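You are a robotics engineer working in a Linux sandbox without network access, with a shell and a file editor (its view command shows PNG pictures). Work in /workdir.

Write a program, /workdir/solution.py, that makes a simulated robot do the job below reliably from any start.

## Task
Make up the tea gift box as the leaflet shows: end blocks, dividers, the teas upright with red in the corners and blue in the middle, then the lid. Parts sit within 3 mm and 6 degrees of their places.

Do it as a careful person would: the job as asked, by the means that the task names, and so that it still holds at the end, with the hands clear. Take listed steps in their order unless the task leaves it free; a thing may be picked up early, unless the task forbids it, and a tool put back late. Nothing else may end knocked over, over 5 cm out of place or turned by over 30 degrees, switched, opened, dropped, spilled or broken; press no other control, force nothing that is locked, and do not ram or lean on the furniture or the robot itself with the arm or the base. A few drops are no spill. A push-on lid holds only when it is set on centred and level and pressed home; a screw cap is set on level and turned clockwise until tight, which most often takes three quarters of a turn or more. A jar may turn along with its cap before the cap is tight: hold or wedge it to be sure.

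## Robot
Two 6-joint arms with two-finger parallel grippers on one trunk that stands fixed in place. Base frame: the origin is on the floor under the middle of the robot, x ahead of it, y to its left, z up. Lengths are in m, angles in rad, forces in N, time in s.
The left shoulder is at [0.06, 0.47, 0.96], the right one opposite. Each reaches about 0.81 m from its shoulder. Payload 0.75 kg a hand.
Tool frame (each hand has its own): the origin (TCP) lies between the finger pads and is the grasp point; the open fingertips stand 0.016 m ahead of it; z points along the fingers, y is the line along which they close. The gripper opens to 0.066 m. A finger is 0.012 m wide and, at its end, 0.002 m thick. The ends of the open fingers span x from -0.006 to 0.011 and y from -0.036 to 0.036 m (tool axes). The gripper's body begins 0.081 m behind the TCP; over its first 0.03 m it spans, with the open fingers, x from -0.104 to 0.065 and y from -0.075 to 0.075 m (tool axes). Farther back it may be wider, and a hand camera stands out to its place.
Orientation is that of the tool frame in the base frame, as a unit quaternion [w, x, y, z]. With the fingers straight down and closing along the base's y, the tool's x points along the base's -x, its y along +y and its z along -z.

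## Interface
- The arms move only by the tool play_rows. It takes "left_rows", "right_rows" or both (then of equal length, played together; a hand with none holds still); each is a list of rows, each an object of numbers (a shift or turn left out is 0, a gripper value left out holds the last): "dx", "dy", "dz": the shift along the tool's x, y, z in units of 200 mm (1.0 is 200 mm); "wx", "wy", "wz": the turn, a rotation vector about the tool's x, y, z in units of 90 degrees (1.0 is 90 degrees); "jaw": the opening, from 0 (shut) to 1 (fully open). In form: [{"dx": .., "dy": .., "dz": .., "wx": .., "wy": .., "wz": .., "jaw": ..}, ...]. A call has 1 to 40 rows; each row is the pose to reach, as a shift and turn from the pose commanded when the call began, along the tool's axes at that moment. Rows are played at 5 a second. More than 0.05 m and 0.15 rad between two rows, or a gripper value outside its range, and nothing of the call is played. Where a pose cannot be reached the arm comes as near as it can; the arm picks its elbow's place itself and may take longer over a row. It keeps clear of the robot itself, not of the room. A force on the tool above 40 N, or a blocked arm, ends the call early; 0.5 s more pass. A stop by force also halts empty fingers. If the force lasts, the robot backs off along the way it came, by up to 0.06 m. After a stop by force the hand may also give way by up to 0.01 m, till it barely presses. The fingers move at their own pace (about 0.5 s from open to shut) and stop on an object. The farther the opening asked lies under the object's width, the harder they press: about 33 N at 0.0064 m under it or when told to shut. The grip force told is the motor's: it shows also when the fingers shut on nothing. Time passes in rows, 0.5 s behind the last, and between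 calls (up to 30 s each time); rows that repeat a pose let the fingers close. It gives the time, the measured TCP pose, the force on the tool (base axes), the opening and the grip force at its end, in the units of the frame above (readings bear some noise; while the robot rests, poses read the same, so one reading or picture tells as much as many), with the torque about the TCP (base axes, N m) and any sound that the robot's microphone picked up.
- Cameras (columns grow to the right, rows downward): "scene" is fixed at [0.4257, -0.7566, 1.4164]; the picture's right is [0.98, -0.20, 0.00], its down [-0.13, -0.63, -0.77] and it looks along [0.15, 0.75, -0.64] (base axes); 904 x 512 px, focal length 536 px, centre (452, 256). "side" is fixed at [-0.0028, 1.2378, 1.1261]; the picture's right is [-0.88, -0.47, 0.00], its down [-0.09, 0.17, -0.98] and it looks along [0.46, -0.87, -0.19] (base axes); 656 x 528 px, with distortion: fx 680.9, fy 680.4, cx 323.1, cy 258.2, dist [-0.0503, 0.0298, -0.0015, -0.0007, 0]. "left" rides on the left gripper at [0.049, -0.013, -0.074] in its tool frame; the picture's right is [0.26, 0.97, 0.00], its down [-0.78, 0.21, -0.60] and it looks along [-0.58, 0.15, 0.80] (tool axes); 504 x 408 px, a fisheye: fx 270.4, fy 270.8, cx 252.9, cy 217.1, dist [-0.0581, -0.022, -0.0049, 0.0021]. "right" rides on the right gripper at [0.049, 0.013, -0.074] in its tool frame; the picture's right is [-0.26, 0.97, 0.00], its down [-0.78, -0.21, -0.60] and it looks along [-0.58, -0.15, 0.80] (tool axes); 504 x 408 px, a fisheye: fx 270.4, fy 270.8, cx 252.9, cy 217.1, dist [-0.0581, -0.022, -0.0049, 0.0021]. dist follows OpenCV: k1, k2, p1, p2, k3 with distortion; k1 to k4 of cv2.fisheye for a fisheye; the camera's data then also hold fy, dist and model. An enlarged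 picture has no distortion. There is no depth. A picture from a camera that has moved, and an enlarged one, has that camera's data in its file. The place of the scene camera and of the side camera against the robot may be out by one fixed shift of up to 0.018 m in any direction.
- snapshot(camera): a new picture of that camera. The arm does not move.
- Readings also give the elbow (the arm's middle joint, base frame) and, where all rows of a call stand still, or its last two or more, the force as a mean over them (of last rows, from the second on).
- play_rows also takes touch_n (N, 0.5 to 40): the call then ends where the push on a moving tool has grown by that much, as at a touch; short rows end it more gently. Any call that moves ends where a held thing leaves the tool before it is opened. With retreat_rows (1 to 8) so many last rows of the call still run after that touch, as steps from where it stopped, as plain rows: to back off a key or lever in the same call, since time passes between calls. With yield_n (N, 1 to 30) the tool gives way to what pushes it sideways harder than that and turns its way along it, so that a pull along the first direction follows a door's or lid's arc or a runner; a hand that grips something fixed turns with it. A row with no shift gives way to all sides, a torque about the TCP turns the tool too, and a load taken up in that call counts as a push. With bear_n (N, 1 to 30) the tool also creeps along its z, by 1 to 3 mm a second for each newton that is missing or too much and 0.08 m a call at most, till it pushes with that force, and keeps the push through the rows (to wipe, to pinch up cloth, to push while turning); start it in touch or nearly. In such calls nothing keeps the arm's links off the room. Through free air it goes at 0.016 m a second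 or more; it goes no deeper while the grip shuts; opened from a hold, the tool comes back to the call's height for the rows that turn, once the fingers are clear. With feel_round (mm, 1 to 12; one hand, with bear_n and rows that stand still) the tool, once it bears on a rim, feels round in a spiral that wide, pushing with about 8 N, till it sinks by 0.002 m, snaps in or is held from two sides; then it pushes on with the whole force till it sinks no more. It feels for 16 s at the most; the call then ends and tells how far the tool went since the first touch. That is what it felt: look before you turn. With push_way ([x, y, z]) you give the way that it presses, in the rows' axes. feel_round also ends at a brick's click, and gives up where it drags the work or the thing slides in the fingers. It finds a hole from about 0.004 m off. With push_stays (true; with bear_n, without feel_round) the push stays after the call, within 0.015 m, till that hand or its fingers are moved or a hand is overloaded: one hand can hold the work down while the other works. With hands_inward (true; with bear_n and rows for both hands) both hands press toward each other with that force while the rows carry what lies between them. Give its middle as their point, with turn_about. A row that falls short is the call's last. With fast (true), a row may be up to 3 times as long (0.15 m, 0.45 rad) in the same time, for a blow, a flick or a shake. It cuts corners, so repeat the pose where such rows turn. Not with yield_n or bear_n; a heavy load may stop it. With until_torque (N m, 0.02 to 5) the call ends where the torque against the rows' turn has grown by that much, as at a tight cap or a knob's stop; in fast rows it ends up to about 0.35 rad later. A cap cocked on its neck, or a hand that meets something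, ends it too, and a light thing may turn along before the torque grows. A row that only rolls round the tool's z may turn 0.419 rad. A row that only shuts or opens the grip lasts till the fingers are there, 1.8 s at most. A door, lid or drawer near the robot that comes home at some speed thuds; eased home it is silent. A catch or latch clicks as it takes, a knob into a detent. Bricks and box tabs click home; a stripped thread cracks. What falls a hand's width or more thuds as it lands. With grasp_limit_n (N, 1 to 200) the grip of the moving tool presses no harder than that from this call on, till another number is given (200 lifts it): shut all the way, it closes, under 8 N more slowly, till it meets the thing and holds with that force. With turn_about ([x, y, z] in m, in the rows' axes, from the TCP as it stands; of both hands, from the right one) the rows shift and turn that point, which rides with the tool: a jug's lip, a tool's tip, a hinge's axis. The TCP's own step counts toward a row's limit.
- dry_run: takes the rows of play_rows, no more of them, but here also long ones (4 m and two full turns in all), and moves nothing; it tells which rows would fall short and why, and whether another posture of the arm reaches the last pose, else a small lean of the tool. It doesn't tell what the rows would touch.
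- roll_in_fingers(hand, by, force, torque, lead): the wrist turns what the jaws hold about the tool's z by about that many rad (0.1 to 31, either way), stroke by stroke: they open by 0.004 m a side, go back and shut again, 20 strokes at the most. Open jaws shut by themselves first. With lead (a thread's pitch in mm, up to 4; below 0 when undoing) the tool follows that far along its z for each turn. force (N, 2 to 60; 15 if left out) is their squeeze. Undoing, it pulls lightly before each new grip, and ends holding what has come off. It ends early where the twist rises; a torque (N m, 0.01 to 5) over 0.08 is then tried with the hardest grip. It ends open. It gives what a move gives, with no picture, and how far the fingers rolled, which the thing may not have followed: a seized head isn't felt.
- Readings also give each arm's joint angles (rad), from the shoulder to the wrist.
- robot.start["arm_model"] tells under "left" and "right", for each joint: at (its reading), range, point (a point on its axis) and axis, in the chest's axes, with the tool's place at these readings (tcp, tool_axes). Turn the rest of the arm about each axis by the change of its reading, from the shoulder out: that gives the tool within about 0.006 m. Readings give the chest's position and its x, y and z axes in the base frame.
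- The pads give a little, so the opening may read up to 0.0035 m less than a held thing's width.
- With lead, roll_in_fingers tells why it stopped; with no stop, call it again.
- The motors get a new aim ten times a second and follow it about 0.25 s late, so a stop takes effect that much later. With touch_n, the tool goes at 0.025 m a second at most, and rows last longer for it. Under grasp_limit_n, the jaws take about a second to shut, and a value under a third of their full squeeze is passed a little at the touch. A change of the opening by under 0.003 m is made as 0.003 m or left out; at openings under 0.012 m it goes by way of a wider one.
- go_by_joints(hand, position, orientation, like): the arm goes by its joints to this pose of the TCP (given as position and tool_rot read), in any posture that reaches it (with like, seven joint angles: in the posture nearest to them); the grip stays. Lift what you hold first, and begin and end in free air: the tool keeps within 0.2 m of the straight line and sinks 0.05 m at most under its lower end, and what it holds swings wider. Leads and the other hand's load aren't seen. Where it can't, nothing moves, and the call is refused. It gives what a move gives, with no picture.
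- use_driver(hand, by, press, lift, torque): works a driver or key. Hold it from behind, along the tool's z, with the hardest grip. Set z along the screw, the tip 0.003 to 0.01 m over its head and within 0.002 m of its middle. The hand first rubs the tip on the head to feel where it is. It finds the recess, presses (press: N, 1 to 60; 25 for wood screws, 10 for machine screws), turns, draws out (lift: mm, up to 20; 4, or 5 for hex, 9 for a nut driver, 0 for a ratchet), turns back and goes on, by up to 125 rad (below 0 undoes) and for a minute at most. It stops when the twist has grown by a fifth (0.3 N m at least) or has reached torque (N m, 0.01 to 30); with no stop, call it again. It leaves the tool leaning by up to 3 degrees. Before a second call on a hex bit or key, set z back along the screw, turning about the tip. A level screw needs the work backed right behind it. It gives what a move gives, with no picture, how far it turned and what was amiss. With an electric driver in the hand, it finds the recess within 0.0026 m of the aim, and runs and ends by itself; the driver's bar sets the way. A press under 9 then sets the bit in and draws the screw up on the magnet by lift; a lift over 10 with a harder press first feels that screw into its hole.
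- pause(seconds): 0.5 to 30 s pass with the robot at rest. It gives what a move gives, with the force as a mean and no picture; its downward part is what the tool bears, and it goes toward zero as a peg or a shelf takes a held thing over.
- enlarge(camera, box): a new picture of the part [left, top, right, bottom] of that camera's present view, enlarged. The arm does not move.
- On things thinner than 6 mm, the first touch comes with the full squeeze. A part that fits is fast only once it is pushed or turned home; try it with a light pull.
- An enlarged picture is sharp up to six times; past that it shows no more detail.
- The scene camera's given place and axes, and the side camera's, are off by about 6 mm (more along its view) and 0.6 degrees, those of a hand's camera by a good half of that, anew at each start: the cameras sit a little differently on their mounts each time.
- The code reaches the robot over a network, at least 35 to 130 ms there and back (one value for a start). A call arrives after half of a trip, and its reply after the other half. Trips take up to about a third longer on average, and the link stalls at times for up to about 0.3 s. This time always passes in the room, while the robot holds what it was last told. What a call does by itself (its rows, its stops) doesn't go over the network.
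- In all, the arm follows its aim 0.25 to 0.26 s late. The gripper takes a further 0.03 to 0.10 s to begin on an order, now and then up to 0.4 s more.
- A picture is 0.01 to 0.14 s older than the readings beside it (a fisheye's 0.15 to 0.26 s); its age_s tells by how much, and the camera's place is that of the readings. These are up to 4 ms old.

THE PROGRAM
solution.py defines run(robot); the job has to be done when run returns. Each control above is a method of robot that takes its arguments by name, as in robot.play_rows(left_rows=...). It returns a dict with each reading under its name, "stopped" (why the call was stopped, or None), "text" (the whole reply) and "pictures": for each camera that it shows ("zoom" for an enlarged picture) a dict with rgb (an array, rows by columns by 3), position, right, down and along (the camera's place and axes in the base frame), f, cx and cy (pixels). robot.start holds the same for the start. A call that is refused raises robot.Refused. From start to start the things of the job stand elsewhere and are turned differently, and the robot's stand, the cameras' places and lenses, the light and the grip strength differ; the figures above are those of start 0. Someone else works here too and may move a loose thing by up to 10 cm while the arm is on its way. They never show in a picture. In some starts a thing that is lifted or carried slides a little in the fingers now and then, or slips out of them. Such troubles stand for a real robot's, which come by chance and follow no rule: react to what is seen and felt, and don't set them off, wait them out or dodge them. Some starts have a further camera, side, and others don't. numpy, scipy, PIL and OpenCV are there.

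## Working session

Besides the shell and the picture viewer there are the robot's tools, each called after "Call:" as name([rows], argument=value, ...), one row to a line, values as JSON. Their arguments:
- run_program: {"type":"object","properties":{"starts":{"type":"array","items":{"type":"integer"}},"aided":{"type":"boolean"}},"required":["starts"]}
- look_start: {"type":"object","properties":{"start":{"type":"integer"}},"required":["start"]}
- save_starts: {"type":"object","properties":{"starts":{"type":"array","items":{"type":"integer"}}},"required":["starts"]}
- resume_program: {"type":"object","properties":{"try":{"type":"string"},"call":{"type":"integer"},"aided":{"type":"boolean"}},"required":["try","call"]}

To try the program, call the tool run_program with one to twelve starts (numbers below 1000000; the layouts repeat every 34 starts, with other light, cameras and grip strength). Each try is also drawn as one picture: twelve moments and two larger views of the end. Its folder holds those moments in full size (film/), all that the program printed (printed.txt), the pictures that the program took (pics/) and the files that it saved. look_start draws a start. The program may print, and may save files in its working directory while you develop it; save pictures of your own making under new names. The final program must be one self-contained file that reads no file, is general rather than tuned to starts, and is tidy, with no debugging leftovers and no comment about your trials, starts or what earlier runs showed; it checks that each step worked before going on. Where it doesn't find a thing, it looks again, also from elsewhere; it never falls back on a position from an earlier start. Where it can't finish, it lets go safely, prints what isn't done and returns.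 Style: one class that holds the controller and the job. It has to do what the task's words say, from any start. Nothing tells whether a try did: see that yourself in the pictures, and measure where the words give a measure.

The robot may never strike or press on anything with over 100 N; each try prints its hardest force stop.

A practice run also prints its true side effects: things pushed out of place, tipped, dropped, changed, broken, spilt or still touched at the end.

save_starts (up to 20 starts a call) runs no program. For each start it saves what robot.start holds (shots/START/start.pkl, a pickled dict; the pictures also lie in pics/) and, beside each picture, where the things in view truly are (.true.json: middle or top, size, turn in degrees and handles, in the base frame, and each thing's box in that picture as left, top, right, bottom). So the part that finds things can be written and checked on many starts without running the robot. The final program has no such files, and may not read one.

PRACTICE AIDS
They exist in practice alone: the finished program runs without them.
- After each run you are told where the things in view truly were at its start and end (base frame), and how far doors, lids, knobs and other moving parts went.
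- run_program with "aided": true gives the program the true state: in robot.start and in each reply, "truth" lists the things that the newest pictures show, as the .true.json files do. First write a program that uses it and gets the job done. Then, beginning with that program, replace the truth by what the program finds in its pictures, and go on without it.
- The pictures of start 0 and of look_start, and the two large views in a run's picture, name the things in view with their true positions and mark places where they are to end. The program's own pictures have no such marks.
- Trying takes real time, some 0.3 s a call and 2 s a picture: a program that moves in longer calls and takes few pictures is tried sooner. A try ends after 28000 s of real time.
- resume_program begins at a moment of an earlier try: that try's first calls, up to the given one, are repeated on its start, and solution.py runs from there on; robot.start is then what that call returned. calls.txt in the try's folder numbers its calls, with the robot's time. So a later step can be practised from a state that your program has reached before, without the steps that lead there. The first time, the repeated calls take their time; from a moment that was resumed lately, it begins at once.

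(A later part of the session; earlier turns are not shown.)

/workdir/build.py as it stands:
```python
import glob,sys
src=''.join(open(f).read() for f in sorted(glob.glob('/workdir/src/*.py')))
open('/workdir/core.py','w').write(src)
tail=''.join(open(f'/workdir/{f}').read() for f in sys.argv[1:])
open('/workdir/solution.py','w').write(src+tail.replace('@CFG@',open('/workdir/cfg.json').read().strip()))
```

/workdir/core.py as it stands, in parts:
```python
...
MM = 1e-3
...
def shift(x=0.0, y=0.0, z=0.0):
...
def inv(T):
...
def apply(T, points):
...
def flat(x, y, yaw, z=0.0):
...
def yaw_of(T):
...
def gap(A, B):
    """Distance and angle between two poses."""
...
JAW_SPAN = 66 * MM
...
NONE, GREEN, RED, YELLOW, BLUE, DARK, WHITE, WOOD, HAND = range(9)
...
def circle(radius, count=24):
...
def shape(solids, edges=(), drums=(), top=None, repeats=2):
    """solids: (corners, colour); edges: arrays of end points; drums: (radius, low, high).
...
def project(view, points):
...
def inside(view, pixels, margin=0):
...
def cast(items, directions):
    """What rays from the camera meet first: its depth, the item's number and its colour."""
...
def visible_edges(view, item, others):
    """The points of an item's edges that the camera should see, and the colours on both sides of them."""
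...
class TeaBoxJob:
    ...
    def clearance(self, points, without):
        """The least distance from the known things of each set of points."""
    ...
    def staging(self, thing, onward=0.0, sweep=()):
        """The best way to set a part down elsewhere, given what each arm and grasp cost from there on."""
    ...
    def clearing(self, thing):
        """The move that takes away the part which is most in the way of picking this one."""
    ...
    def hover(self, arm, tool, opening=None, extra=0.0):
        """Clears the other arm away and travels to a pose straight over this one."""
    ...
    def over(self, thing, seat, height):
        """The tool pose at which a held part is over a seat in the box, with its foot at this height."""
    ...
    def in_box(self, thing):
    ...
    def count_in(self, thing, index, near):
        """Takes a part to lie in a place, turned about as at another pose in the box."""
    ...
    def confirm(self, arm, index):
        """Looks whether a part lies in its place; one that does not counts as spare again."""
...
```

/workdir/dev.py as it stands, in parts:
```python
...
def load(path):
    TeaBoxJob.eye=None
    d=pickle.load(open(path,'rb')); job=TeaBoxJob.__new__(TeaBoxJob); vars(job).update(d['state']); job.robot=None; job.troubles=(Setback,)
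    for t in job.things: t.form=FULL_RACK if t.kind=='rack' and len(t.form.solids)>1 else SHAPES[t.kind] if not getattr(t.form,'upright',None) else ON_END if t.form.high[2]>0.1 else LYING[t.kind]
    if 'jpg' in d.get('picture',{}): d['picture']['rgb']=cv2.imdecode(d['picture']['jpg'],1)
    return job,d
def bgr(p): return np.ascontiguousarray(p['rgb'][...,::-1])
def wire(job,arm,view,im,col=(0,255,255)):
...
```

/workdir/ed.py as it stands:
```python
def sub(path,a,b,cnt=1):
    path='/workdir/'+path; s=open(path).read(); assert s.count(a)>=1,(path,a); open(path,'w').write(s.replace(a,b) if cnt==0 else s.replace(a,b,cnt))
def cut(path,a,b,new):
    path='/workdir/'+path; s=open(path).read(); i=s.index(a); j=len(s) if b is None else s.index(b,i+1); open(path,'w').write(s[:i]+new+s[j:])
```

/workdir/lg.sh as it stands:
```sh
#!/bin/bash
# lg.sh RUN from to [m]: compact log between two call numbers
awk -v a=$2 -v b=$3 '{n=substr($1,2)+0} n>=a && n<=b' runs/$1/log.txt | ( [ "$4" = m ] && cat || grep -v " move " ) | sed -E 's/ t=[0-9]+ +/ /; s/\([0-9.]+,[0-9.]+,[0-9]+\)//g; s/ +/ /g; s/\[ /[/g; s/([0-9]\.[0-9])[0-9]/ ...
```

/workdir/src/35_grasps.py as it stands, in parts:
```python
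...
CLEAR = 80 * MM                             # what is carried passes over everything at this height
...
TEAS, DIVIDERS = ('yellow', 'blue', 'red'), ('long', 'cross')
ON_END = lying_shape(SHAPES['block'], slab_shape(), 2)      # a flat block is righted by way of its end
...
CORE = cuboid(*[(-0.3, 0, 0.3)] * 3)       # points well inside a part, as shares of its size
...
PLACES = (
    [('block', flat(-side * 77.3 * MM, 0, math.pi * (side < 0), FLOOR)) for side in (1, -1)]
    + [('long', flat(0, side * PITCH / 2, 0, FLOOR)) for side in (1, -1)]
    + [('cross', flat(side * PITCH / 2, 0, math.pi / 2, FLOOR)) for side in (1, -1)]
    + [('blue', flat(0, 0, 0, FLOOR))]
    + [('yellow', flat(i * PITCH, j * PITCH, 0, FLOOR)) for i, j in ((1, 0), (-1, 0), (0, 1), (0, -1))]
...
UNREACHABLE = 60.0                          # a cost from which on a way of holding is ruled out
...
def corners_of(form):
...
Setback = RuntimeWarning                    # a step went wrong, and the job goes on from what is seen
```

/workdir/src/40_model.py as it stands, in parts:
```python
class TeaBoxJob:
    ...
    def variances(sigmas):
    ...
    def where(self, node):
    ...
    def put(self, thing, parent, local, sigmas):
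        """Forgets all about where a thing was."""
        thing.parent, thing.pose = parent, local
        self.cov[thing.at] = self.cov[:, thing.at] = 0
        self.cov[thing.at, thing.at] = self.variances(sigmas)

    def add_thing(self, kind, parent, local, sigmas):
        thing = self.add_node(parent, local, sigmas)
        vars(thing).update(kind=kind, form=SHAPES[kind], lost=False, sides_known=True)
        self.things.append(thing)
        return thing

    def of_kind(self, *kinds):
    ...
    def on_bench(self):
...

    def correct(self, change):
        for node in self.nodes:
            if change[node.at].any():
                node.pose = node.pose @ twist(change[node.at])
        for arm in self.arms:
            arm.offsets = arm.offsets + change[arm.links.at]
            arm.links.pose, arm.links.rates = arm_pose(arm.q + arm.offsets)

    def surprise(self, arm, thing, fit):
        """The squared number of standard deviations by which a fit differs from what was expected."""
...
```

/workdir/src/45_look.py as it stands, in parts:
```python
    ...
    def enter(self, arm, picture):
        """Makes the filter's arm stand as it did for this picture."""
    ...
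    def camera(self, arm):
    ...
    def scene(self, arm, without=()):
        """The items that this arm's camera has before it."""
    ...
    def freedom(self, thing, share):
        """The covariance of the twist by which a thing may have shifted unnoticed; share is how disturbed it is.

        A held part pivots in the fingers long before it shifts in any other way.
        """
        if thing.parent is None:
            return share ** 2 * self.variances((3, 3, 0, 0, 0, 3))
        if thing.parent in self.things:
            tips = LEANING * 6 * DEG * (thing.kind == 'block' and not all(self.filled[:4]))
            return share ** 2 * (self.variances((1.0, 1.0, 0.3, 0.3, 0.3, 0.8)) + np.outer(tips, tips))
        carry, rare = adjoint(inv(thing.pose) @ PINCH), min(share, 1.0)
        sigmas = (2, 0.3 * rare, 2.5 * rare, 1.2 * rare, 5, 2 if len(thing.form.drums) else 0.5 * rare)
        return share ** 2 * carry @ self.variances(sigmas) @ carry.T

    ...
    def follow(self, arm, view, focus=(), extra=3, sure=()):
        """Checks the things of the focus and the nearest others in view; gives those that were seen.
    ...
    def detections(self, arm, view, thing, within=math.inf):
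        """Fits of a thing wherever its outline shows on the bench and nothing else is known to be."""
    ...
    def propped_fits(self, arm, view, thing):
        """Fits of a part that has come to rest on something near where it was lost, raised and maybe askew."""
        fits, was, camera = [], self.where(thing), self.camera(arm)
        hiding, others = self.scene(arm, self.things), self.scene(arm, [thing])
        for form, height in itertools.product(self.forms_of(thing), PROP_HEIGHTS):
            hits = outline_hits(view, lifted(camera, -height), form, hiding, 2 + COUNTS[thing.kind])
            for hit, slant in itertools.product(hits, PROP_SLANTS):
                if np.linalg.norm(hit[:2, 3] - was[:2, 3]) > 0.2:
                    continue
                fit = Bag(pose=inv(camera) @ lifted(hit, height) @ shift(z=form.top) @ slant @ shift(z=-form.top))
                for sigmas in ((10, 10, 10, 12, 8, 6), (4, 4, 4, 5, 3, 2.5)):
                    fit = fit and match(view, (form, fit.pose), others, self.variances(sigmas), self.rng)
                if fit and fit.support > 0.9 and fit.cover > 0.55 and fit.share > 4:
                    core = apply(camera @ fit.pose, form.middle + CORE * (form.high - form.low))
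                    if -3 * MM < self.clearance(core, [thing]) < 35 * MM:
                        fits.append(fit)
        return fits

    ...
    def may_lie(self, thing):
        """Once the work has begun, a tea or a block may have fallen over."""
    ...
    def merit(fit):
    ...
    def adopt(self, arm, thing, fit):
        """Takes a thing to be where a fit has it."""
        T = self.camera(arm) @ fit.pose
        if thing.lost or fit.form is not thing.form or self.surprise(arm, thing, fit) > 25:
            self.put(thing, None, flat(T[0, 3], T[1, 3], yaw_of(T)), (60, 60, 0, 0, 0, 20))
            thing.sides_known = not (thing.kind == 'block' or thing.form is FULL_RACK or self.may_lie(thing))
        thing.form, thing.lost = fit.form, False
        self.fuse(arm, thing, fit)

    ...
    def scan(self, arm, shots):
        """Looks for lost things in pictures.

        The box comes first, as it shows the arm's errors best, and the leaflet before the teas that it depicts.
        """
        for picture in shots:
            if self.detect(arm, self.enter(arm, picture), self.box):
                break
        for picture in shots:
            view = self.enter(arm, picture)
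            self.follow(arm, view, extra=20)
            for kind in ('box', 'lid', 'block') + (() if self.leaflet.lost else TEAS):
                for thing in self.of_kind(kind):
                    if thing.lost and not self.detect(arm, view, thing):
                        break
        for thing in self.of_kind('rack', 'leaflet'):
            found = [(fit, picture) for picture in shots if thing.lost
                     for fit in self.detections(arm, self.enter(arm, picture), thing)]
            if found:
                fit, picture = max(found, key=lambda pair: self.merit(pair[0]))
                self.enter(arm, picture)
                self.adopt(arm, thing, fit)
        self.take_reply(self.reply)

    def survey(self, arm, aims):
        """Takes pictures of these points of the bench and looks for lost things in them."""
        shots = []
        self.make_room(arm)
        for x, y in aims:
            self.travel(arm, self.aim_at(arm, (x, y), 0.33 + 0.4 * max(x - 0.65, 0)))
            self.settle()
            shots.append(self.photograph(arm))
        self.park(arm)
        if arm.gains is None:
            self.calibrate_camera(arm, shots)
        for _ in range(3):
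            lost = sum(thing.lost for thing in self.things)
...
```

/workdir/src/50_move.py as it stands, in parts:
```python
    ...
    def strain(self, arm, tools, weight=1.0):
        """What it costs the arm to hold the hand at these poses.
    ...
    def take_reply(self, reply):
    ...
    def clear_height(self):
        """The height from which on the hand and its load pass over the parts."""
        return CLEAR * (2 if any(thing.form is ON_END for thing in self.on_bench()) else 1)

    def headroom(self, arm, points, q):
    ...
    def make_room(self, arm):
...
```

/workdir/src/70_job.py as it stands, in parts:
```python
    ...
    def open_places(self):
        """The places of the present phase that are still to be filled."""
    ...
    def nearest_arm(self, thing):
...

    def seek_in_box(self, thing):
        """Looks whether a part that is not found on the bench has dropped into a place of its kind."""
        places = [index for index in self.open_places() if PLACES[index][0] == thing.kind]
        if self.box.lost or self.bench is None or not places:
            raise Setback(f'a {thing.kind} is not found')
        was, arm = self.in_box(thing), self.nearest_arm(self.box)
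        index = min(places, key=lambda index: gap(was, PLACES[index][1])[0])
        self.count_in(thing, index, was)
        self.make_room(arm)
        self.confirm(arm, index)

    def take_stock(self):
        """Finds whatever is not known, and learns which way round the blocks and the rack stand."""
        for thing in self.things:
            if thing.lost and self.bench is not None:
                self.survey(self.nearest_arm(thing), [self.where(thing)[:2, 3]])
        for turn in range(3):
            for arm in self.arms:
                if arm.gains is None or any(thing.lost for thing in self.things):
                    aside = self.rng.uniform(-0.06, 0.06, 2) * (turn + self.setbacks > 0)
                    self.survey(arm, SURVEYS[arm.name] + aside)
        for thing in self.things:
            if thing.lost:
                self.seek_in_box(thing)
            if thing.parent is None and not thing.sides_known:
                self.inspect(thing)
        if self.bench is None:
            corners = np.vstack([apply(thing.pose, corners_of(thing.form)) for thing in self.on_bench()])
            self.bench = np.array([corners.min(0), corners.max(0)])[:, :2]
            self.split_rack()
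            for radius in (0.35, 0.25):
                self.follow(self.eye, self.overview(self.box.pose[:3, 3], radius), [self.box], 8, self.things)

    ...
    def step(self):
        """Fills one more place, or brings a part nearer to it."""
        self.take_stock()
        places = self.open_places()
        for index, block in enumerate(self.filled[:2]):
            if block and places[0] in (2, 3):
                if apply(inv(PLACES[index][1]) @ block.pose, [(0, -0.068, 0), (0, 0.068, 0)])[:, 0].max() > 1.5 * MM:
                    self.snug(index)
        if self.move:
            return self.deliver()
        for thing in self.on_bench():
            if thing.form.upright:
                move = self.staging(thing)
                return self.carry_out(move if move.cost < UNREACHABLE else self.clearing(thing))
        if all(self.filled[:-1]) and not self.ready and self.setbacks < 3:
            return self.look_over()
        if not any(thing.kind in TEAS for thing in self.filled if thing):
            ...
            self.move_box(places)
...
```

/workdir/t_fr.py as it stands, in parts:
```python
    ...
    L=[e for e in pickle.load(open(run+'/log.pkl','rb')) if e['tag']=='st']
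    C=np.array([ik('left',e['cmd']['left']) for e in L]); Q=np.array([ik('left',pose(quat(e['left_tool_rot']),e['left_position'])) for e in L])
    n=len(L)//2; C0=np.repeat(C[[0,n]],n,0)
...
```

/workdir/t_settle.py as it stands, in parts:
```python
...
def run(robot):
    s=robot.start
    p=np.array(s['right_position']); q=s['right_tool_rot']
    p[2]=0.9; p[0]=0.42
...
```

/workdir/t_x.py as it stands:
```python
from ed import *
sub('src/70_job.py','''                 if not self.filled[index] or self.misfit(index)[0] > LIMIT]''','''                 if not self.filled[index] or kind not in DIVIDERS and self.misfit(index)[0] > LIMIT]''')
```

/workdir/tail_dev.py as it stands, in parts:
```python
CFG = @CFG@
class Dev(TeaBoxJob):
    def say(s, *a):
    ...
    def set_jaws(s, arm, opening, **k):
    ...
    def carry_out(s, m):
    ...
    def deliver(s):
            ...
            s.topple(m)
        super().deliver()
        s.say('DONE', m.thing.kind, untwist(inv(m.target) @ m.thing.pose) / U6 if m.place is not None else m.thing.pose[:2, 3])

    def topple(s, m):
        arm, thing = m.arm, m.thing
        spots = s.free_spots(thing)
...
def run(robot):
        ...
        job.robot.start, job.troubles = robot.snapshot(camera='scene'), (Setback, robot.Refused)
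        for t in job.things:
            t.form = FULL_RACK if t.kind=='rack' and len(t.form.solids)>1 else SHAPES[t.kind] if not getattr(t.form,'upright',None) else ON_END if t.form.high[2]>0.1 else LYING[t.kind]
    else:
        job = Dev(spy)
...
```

```bash
cd /workdir; cat > /tmp/e2.py <<'E'
from ed import *
sub('src/40_model.py','''        thing.parent, thing.pose = parent, local
''','''        thing.parent, thing.pose, thing.propped = parent, local, False
''')
sub('src/40_model.py','''lost=False, sides_known=True)''','''lost=False, propped=False, sides_known=True)''')
sub('src/45_look.py','''            return share ** 2 * self.variances((3, 3, 0, 0, 0, 3))
''','''            return share ** 2 * self.variances((3, 3, 3, 5, 5, 3) if thing.propped else (3, 3, 0, 0, 0, 3))
''')
sub('src/45_look.py','''        if thing.lost or fit.form is not thing.form or self.surprise(arm, thing, fit) > 25:
''','''        if thing.lost or thing.propped or fit.form is not thing.form or self.surprise(arm, thing, fit) > 25:
''')
sub('src/45_look.py','''        for thing in self.of_kind('rack', 'leaflet'):
            found = [(fit, picture) for picture in shots if thing.lost
                     for fit in self.detections(arm, self.enter(arm, picture), thing)]
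            if found:
                fit, picture = max(found, key=lambda pair: self.merit(pair[0]))
                self.enter(arm, picture)
                self.adopt(arm, thing, fit)
        self.take_reply(self.reply)
''','''        for thing in self.of_kind('rack', 'leaflet'):
            fit = self.best_in(arm, shots, thing, self.detections)
            if fit:
                self.adopt(arm, thing, fit)
        for thing in self.of_kind('block', 'lid', *TEAS) if self.bench is not None else []:
            fit = self.best_in(arm, shots, thing, self.propped_fits)
            if fit:
                self.put(thing, None, self.camera(arm) @ fit.pose, (5, 5, 5, 6, 6, 4))
                vars(thing).update(form=fit.form, lost=False, propped=True, sides_known=not self.may_lie(thing))
        self.take_reply(self.reply)

    def best_in(self, arm, shots, thing, seek):
        """The best fit of a lost thing in any of these pictures; the filter's arm is left standing as for that one."""
        found = [(fit, picture) for picture in shots if thing.lost
                 for fit in seek(arm, self.enter(arm, picture), thing)]
        if not found:
            return None
        fit, picture = max(found, key=lambda pair: self.merit(pair[0]))
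        self.enter(arm, picture)
        return fit
''')
sub('src/50_move.py','''        return CLEAR * (2 if any(thing.form is ON_END for thing in self.on_bench()) else 1)
''','''        tops = [apply(thing.pose, corners_of(thing.form))[:, 2].max() for thing in self.fallen()]
        return max(CLEAR, max(tops, default=0.0) + 23 * MM)
''')
sub('src/40_model.py','''    def correct(self, change):
''','''    def fallen(self):
        """The parts that lie on their side or rest on something else."""
        return [thing for thing in self.on_bench() if thing.form.upright or thing.propped]

    def correct(self, change):
''')
sub('src/70_job.py','''        for thing in self.on_bench():
            if thing.form.upright:
                move = self.staging(thing)
                return self.carry_out(move if move.cost < UNREACHABLE else self.clearing(thing))
''','''        for thing in self.fallen():
            move = self.staging(thing)
            return self.carry_out(move if move.cost < UNREACHABLE else self.clearing(thing))
''')
sub('src/70_job.py','''    def seek_in_box(self, thing):
        """Looks whether a part that is not found on the bench has dropped into a place of its kind."""
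        places = [index for index in self.open_places() if PLACES[index][0] == thing.kind]
        if self.box.lost or self.bench is None or not places:
            raise Setback(f'a {thing.kind} is not found')
        was, arm = self.in_box(thing), self.nearest_arm(self.box)
        index = min(places, key=lambda index: gap(was, PLACES[index][1])[0])
        self.count_in(thing, index, was)
        self.make_room(arm)
        self.confirm(arm, index)
''','''    def seek_in_box(self, thing):
        """Looks whether a part that is not found on the bench has dropped into a place of its kind."""
        was, arm = self.in_box(thing), self.nearest_arm(self.box)
        places = [(gap(was, PLACES[index][1])[0], index) for index in self.open_places()
                  if PLACES[index][0] == thing.kind and self.bench is not None and not self.box.lost]
        distance, index = min(places, default=(math.inf, None))
        if thing.lost and index is None:
            raise Setback(f'a {thing.kind} is not found')
        if thing.lost or distance < 9 * MM and not thing.form.upright:
            self.count_in(thing, index, was)
            self.make_room(arm)
            self.confirm(arm, index)
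''')
sub('src/70_job.py','''            if thing.lost:
                self.seek_in_box(thing)
''','''            if thing.lost or thing.propped:
                self.seek_in_box(thing)
''')
# dev
sub('dev.py','''    if 'jpg' in d.get''','''    for t in job.things: vars(t).setdefault('propped',False)
    if 'jpg' in d.get''')
sub('tail_dev.py','''        for t in job.things:
            t.form = FULL''','''        for t in job.things:
            vars(t).setdefault('propped', False)
            t.form = FULL''')
sub('tail_dev.py','''        super().deliver()
        s.say('DONE\'''','''        plan = CFG.get('spill', [[]])
        plan = plan[int(s.robot.start['left_position'][2] * 1e4 + s.robot.start['right_position'][0] * 1e4) % len(plan)]
        if done in plan and m.place is not None and done not in s.robot.toppled:
            s.robot.toppled.append(done)
            s.spill(m)
        super().deliver()
        s.say('DONE\'''')
sub('tail_dev.py','''    def topple(s, m):
''','''    def spill(s, m):
        arm, thing = m.arm, m.thing
        rng = np.random.default_rng(int(s.reply['time'] * 10))
        tools = np.array([s.over(thing, shift(*rng.uniform(-1, 1, 2) * (0.085, 0.07)) @ flat(0, 0, yaw_of(m.target) + rng.uniform(-0.7, 0.7)), 0.08) for _ in range(20)])
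        tool = tools[np.argmax(s.strain(arm, tools) < 15)]
        s.hover(arm, tool)
        s.say('NOTE spill', thing.kind, s.in_box(thing)[:3, 3] / MM)
        s.set_jaws(arm, JAW_SPAN)
        raise Setback('spilt on purpose')

    def propped_fits(s, arm, view, thing):
        fits = super().propped_fits(arm, view, thing)
        if fits:
            f = max(fits, key=s.merit)
            T = inv(s.box.pose) @ s.camera(arm) @ f.pose
            s.say('NOTE propped', thing.kind, len(fits), 'lying' if f.form.upright else 'up', f'{f.support:.2f} {f.cover:.2f} {f.share:.1f}', apply(T, f.form.middle) / MM, T[2, :3])
        return fits

    def topple(s, m):
''')
E
PYTHONPATH=. python /tmp/e2.py
cat > t_prop.py <<'E'
from dev import *
# false positives: a phantom lost part of each kind near the box, in pictures in which everything is known
import random
random.seed(int(sys.argv[1])); n=bad=0; t0=time.time()
runs=sorted(glob.glob('runs/050_start*'))
while time.time()-t0<float(sys.argv[2]):
    run=random.choice(runs); f=random.choice(glob.glob(run+'/st/look*.pkl'))
    job,d=load(f)
    if d['arm']=='scene' or job.bench is None or any(t.lost for t in job.things): continue
    arm=[a for a in job.arms if a.name==d['arm']][0]
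    view=job.enter(arm,d['picture']); job.follow(arm,view,extra=6)
    kind=random.choice(['block','lid','red','yellow','blue','red','yellow'])
    p=job.where(arm.hand)[:3,3]
    th=job.add_thing(kind,None,flat(*p[:2],0),np.zeros(6)); th.lost=True
    fits=job.propped_fits(arm,view,th); n+=1
    if fits:
        bad+=1; g=max(fits,key=job.merit); T=job.camera(arm)@g.pose
        near=min((t for t in job.things if t is not th),key=lambda t:np.linalg.norm(apply(job.where(t),t.form.middle)-apply(T,g.form.middle)))
        print(f,kind,len(fits),'lying' if g.form.upright else 'up',f'{g.support:.2f} {g.cover:.2f} {g.share:.1f}',apply(T,g.form.middle)/MM,T[2,:3],near.kind,apply(job.where(near),near.form.middle)/MM,flush=True)
print(n,bad)
E
(python t_prop.py 1 400 > /tmp/p1.txt 2>&1 &) ; python t_prop.py 2 400; sleep 15; cat /tmp/p1.txt
```

```text
runs/050_start179/st/look0063.pkl red 4 up 0.96 1.44 5.4 [ 498.42 -151.34   50.44] [ 0.59 -0.03  0.81] red [ 534.62 -142.05   26.5 ]
runs/050_start184/st/look0100.pkl red 2 up 0.90 1.33 5.3 [338.73  56.08  77.19] [0.11 0.03 0.99] red [334.49  82.06  26.5 ]
runs/050_start187/st/look0517.pkl block 1 lying 0.92 0.61 4.2 [370.81 -81.3   60.81] [0.02 0.09 1.  ] block [ 372.68 -106.21   32.9 ]
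runs/050_start180/st/look0611.pkl block 5 lying 0.99 0.96 5.1 [ 537.54 -205.68   41.02] [ 0.41 -0.23  0.88] yellow [ 468.48 -159.48   26.25]
87 4
84 0
```

```bash
cd /workdir; cat > /tmp/e3.py <<'E'
from ed import *
sub('src/45_look.py','''        """Fits of a part that has come to rest on something near where it was lost, raised and maybe askew."""
        fits, was, camera = [], self.where(thing), self.camera(arm)
''','''        """Fits of a part that has come to rest on something near where it was lost, raised and maybe askew."""
        def has_room(fit):
            """It is neither in another thing nor adrift, and is not one of its kind that is taken to be nearer."""
            core = apply(camera @ fit.pose, fit.form.middle + CORE * (fit.form.high - fit.form.low))
            ray = apply(fit.pose, fit.form.middle)
            behind = [np.cross(ray, apply(inv(camera) @ self.where(other), other.form.middle)) / np.linalg.norm(ray)
                      for other in self.of_kind(thing.kind) if not other.lost]
            return (-3 * MM < self.clearance(core, [thing]) < 35 * MM
                    and all(np.linalg.norm(apart) > 0.45 * fit.form.radius for apart in behind))

        fits, was, camera = [], self.where(thing), self.camera(arm)
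''')
sub('src/45_look.py','''                if fit and fit.support > 0.9 and fit.cover > 0.55 and fit.share > 4:
                    core = apply(camera @ fit.pose, form.middle + CORE * (form.high - form.low))
                    if -3 * MM < self.clearance(core, [thing]) < 35 * MM:
                        fits.append(fit)
''','''                if fit and fit.support > 0.9 and fit.cover > 0.55 and fit.share > 4 and has_room(fit):
                    fits.append(fit)
''')
E
PYTHONPATH=. python /tmp/e3.py
cat > /tmp/t3.py <<'E'
from dev import *
for f,kind in (('050_start179/st/look0063','red'),('050_start184/st/look0100','red'),('050_start187/st/look0517','block'),('050_start180/st/look0611','block')):
    job,d=load(f'runs/{f}.pkl')
    arm=[a for a in job.arms if a.name==d['arm']][0]
    view=job.enter(arm,d['picture']); job.follow(arm,view,extra=6)
    p=job.where(arm.hand)[:3,3]
    th=job.add_thing(kind,None,flat(*p[:2],0),np.zeros(6)); th.lost=True
    print(f,[len(job.propped_fits(arm,view,th)) for _ in range(2)])
E
PYTHONPATH=. python /tmp/t3.py
echo '{"resume":"050_start180/st/step0076.pkl"}' > cfg.json; python build.py tail.py tail_dev.py; python -c "import solution"; sed -n 70,80p runs/050_start180/calls.txt | cut -c1-150
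```

```text
70 129.0 s pause
71 129.1 s enlarge
72 131.5 s play_rows
73 132.3 s go_by_joints
74 133.4 s pause
75 134.5 s pause
76 135.7 s play_rows
77 139.3 s play_rows
78 140.4 s pause
79 140.6 s enlarge
80 143.8 s play_rowsTraceback (most recent call last):
  File "/tmp/t3.py", line 1, in <module>
    from dev import *
  File "/workdir/dev.py", line 6, in <module>
    exec(compile(_src,'/workdir/core.py','exec'))
    ~~~~^^^^^^^^^^^^^^^^^^^^^^^^^^^^^^^^^^^^^^^^^
  File "/workdir/core.py", line 5, in <module>
    import cv2
ModuleNotFoundError: No module named 'cv2'
```

```bash
cd /workdir; PYTHONPATH=.:$PYTHONPATH python /tmp/t3.py
```

```text
050_start179/st/look0063 [0, 1]
050_start184/st/look0100 [1, 0]
050_start187/st/look0517 [0, 0]
050_start180/st/look0611 [5, 4]
```

Call:
resume_program(try="050_start180", call=76)

```text
start 180: the program ran to its end; ended at 173 s after 22 calls; force stops 0; side effects: tea end is still touched; picture: runs/052_start180/film.png
truly, at the start (base frame, m): tea gift box middle [0.587, 0.028, 0.76], turned 83.0 degrees; grooved end block middle [0.459, 0.008, 0.768], turned 179.0 degrees; grooved end block middle [0.548, -0.254, 0.768], turned 25.0 degrees; long divider middle [0.383, 0.307, 0.768], turned -65.0 degrees; cross divider middle [0.412, 0.32, 0.768], turned -65.0 degrees; long divider middle [0.441, 0.334, 0.768], turned -65.0 degrees; cross divider middle [0.47, 0.348, 0.768], turned -65.0 degrees; little tea carton middle [0.374, -0.461, 0.766], turned 153.0 degrees; tea tube middle [0.387, 0.115, 0.766], turned 69.0 degrees; little tea carton middle [0.39, 0.014, 0.766], turned 71.0 degrees; tea tube middle [0.466, -0.158, 0.766], turned 129.0 degrees; little tea carton middle [0.483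, -0.489, 0.766], turned -67.0 degrees; tea tube middle [0.347, -0.096, 0.766], turned -8.0 degrees; little tea carton middle [0.689, -0.401, 0.766], turned 88.0 degrees; tea tube middle [0.568, -0.404, 0.766], turned 20.0 degrees; little tea carton middle [0.388, -0.216, 0.766], turned -1.0 degrees
truly, at the end (base frame, m): tea gift box middle [0.588, -0.12, 0.76], turned 120.0 degrees; grooved end block middle [0.459, 0.008, 0.768], turned 179.0 degrees; grooved end block middle [0.536, -0.203, 0.86], turned -149.0 degrees; long divider middle [0.383, 0.307, 0.768], turned -65.0 degrees; cross divider middle [0.412, 0.32, 0.768], turned -65.0 degrees; long divider middle [0.441, 0.334, 0.768], turned -65.0 degrees; cross divider middle [0.47, 0.348, 0.768], turned -65.0 degrees; little tea carton middle [0.374, -0.461, 0.766], turned 153.0 degrees; tea tube middle [0.387, 0.115, 0.766], turned 69.0 degrees; little tea carton middle [0.39, 0.014, 0.766], turned 71.0 degrees; tea tube middle [0.466, -0.158, 0.766], turned 129.0 degrees; little tea carton middle [0.483, -0.489, 0.766], turned -67.0 degrees; tea tube middle [0.347, -0.096, 0.766], turned -8.0 degrees; little tea carton middle [0.689, -0.401, 0.766], turned 88.0 degrees; tea tube middle [0.568, -0.404, 0.766], turned 20.0 degrees; little tea carton middle [0.388, -0.216, 0.766], turned -1.0 degrees
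Traceback (most recent call last):
  File "solution.py", line 2487, in run
    job.do_job()
    ~~~~~~~~~~^^
  File "solution.py", line 2185, in do_job
    self.step()
    ~~~~~~~~~^^
  File "solution.py", line 2468, in step
    super().step()
    ~~~~~~~~~~~~^^
  File "solution.py", line 2156, in step
    return self.carry_out(move if move.cost < UNREACHABLE else self.clearing(thing))
           ~~~~~~~~~~~~~~^^^^^^^^^^^^^^^^^^^^^^^^^^^^^^^^^^^^^^^^^^^^^^^^^^^^^^^^^^^
  File "solution.py", line 2323, in carry_out
    super().carry_out(m)
    ~~~~~~~~~~~~~~~~~^^^
  File "solution.py", line 2056, in carry_out
    self.deliver()
    ~~~~~~~~~~~~^^
  File "solution.py", line 2333, in deliver
    plan = plan[int(s.robot.start['left_position'][2] * 1e4 + s.robot.start['right_position'][0] * 1e4) % len(plan)]
                    ~~~~~~~~~~~~~^^^^^^^^^^^^^^^^^
KeyError: 'left_position'
```

```bash
cd /workdir; W=170 ./lg.sh 052_start180 76 100; cat > /tmp/e4.py <<'E'
from ed import *
sub('tail_dev.py','''int(s.robot.start['left_position'][2] * 1e4 + s.robot.start['right_position'][0] * 1e4) % len(plan)]''','''int(s.bench.sum() * 1e5) % len(plan)]''')
E
PYTHONPATH=. python /tmp/e4.py
cat > /tmp/t3.py <<'E'
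from dev import *
ims=[]
for f,kind in (('050_start179/st/look0063','red'),('050_start184/st/look0100','red')):
    job,d=load(f'runs/{f}.pkl')
    arm=[a for a in job.arms if a.name==d['arm']][0]
    view=job.enter(arm,d['picture']); job.follow(arm,view,extra=6)
    p=job.where(arm.hand)[:3,3]
    th=job.add_thing(kind,None,flat(*p[:2],0),np.zeros(6)); th.lost=True
    im=wire(job,arm,view,bgr(d['picture']),(0,255,0))
    for _ in range(4):
      for g in job.propped_fits(arm,view,th):
        T=job.camera(arm)@g.pose
        print(f,'lying' if g.form.upright else 'up',f'{g.support:.2f} {g.cover:.2f} {g.share:.1f}',apply(T,g.form.middle)/MM,T[2,:3])
        for p in visible_edges(view,(g.form,g.pose),job.scene(arm,[th])).pixel: cv2.circle(im,(int(p[0]*16),int(p[1]*16)),14,(255,255,0),-1,cv2.LINE_AA,4)
    ims.append(im)
cv2.imwrite('v/one.png',np.hstack([cv2.resize(i,None,fx=560/i.shape[0],fy=560/i.shape[0]) for i in ims]))
E
PYTHONPATH=.:$PYTHONPATH python /tmp/t3.py
```

```text
#78 STEP 0
#78 NOTE survey right 1 ['block']
#82 look r box blo yel yel lid red 
#82 NOTE propped block 24 lying 0.9 0.9 7.2 [-45.0 87.7 40.2] [0.2 -0.0 0.9]
#85 look r blo box yel red 
#85 SIDE block [0.5 -0.2 ] 60 evidence inf
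#85 MOVE block right place TURN cost 27.8 tilt 0 [0.5 -0.2 ]
#88 look r blo box yel 
#91 look r blo box yel 
#94 jaws r 0 -> 55.1 20.3
#97 look r blo box yel | H [0.6 0.2 0.8 0.2 0.0 -0.0]
050_start179/st/look0063 lying 0.94 1.25 4.4 [ 464.65 -151.06   86.96] [-0.08  0.06  0.99]
050_start179/st/look0063 lying 0.93 1.27 4.3 [ 463.71 -152.02   88.4 ] [-0.04  0.07  1.  ]
050_start179/st/look0063 lying 0.94 1.46 4.8 [ 470.59 -148.62   69.88] [-0.02 -0.72  0.69]
050_start184/st/look0100 up 0.90 1.33 4.4 [338.57  55.28  83.19] [ 0.11 -0.15  0.98]
```

View /workdir/v/one.png

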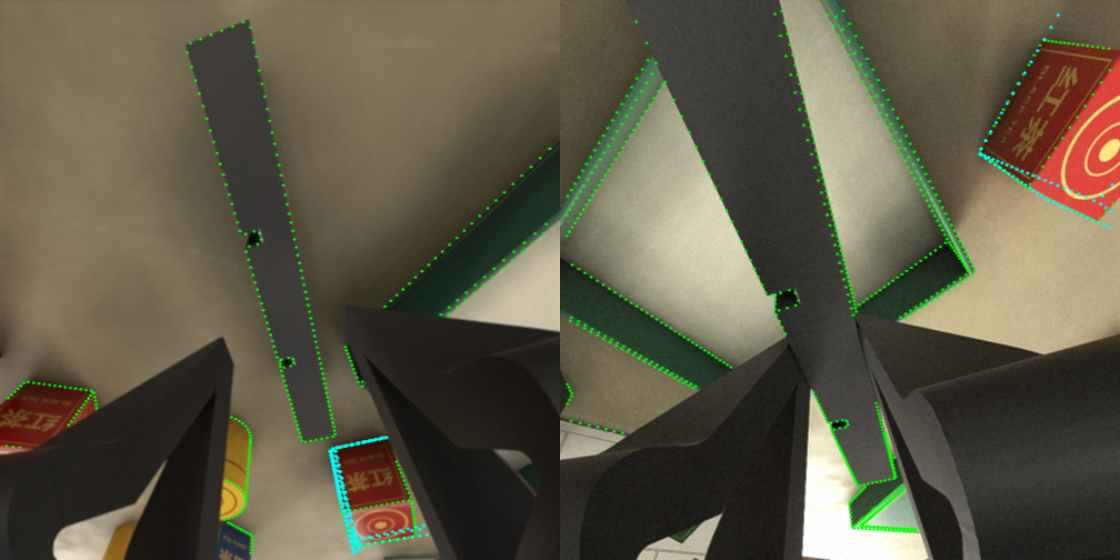

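```bash
cd /workdir; cat > /tmp/e5.py <<'E'
from ed import *
s=open('src/45_look.py').read()
a=s.index('        def has_room(fit):'); b=s.index('        fits, was, camera = [], self.where(thing), self.camera(arm)\n')
s=s[:a]+'''        def plausible(fit):
            """It is neither inside another thing nor adrift, and no known thing accounts for its colour."""
            core = apply(fit.pose, fit.form.middle + CORE * (fit.form.high - fit.form.low))
            shown = cast(others, core / core[:, 2:])[2][inside(view, project(view, core))]
            return (-3 * MM < self.clearance(apply(camera, core), [thing]) < 25 * MM
                    and np.sum(shown == fit.form.colours[0]) < 0.4 * np.sum(shown != HAND))

'''+s[b:]
s=s.replace('has_room(fit)','plausible(fit)')
open('src/45_look.py','w').write(s)
E
PYTHONPATH=. python /tmp/e5.py; PYTHONPATH=.:$PYTHONPATH python /tmp/t3.py; python t_lean.py 050_start180 block 79 99; python build.py tail.py tail_dev.py
```

```text
79 24 7.5s
   lying 0.99 0.94 7.2 [ 534.27 -202.5    43.92] [ 0.24 -0.26  0.94] 12.777703611122275
   lying 0.99 0.98 7.2 [ 535.07 -201.39   39.51] [ 0.29 -0.07  0.96] 10.259390750960117
   lying 0.98 0.97 7.2 [ 535.03 -201.78   40.8 ] [ 0.28 -0.08  0.96] 11.511500748125718
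   lying 1.00 0.96 5.2 [ 534.75 -202.09   41.37] [ 0.32 -0.21  0.92] 6.134206886154223
99 20 7.9s
   lying 0.99 0.96 7.2 [ 535.94 -204.38   40.55] [ 0.39 -0.28  0.88] -1.1347157788523035
   lying 0.99 0.95 7.2 [ 536.3  -204.27   39.85] [ 0.38 -0.28  0.88] -0.7472803873641506
   lying 0.99 0.96 7.2 [ 536.07 -204.36   40.26] [ 0.39 -0.28  0.88] -1.3066286292868698
   lying 0.99 0.96 7.1 [ 537.27 -204.06   38.14] [ 0.33 -0.28  0.9 ] 0.33551868875243696
```

Call:
resume_program(try="050_start180", call=76)

```text
start 180: the program ran to its end; ended at 1342 s after 1152 calls; force stops 0; side effects: none; picture: runs/053_start180/film.png
truly, at the start (base frame, m): tea gift box middle [0.587, 0.028, 0.76], turned 83.0 degrees; grooved end block middle [0.459, 0.008, 0.768], turned 179.0 degrees; grooved end block middle [0.548, -0.254, 0.768], turned 25.0 degrees; long divider middle [0.383, 0.307, 0.768], turned -65.0 degrees; cross divider middle [0.412, 0.32, 0.768], turned -65.0 degrees; long divider middle [0.441, 0.334, 0.768], turned -65.0 degrees; cross divider middle [0.47, 0.348, 0.768], turned -65.0 degrees; little tea carton middle [0.374, -0.461, 0.766], turned 153.0 degrees; tea tube middle [0.387, 0.115, 0.766], turned 69.0 degrees; little tea carton middle [0.39, 0.014, 0.766], turned 71.0 degrees; tea tube middle [0.466, -0.158, 0.766], turned 129.0 degrees; little tea carton middle [0.483, -0.489, 0.766], turned -67.0 degrees; tea tube middle [0.347, -0.096, 0.766], turned -8.0 degrees; little tea carton middle [0.689, -0.401, 0.766], turned 88.0 degrees; tea tube middle [0.568, -0.404, 0.766], turned 20.0 degrees; little tea carton middle [0.388, -0.216, 0.766], turned -1.0 degrees
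truly, at the end (base frame, m): tea gift box middle [0.428, 0.016, 0.76], turned 173.0 degrees; grooved end block middle [0.351, 0.025, 0.772], turned 174.0 degrees; grooved end block middle [0.504, 0.007, 0.772], turned -7.0 degrees; long divider middle [0.424, -0.007, 0.762], turned 173.0 degrees; cross divider middle [0.451, 0.013, 0.762], turned -98.0 degrees; long divider middle [0.43, 0.04, 0.762], turned 173.0 degrees; cross divider middle [0.404, 0.019, 0.762], turned -97.0 degrees; little tea carton middle [0.468, -0.036, 0.77], turned 84.0 degrees; tea tube middle [0.432, 0.063, 0.77], turned 46.0 degrees; little tea carton middle [0.481, 0.058, 0.77], turned 84.0 degrees; tea tube middle [0.422, -0.031, 0.77], turned 140.0 degrees; little tea carton middle [0.427, 0.015, 0.77], turned -8.0 degrees; tea tube middle [0.381, 0.023, 0.77], turned 15.0 degrees; little tea carton middle [0.388, 0.069, 0.77], turned 174.0 degrees; tea tube middle [0.474, 0.011, 0.77], turned 41.0 degrees; little tea carton middle [0.374, -0.024, 0.77], turned -96.0 degrees
The gift box is made up.
```

```bash
cd /workdir; echo '{"spill":[[0,7,15],[1,9,12],[6,11,15],[8,13,15],[7,10,14]]}' > cfg.json; python build.py tail.py tail_dev.py; python -c "import solution"; ./ov.sh 053
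```

```text
== 053_start180 #1227 t=1342 21 done The gift box is made up.
   | NOTE survey right 1 ['block'] | NOTE propped block 22 lying 0.98 0.97 7.0 [-45.78 87.72 40.95] [ 0.33 -0.06 0.94]
 blo blo blo blo blo stage-red DRAG
  #303 M lon l3 t28 | G 67 X | G 67 X | G 67 ok | G 54 ok | S 5 ok
 lon stage-yel DRAG cro cro DRAG blu yel yel yel yel red red red
  #1083 M red r12 t28 | G 60 ok | G 40 ok | S 29 ok | NOTE centre blue 6 [ 2.62 -0.51] | NOTE top grip left tilt 21 closing [ 0.02 -1. ]
 lid
```

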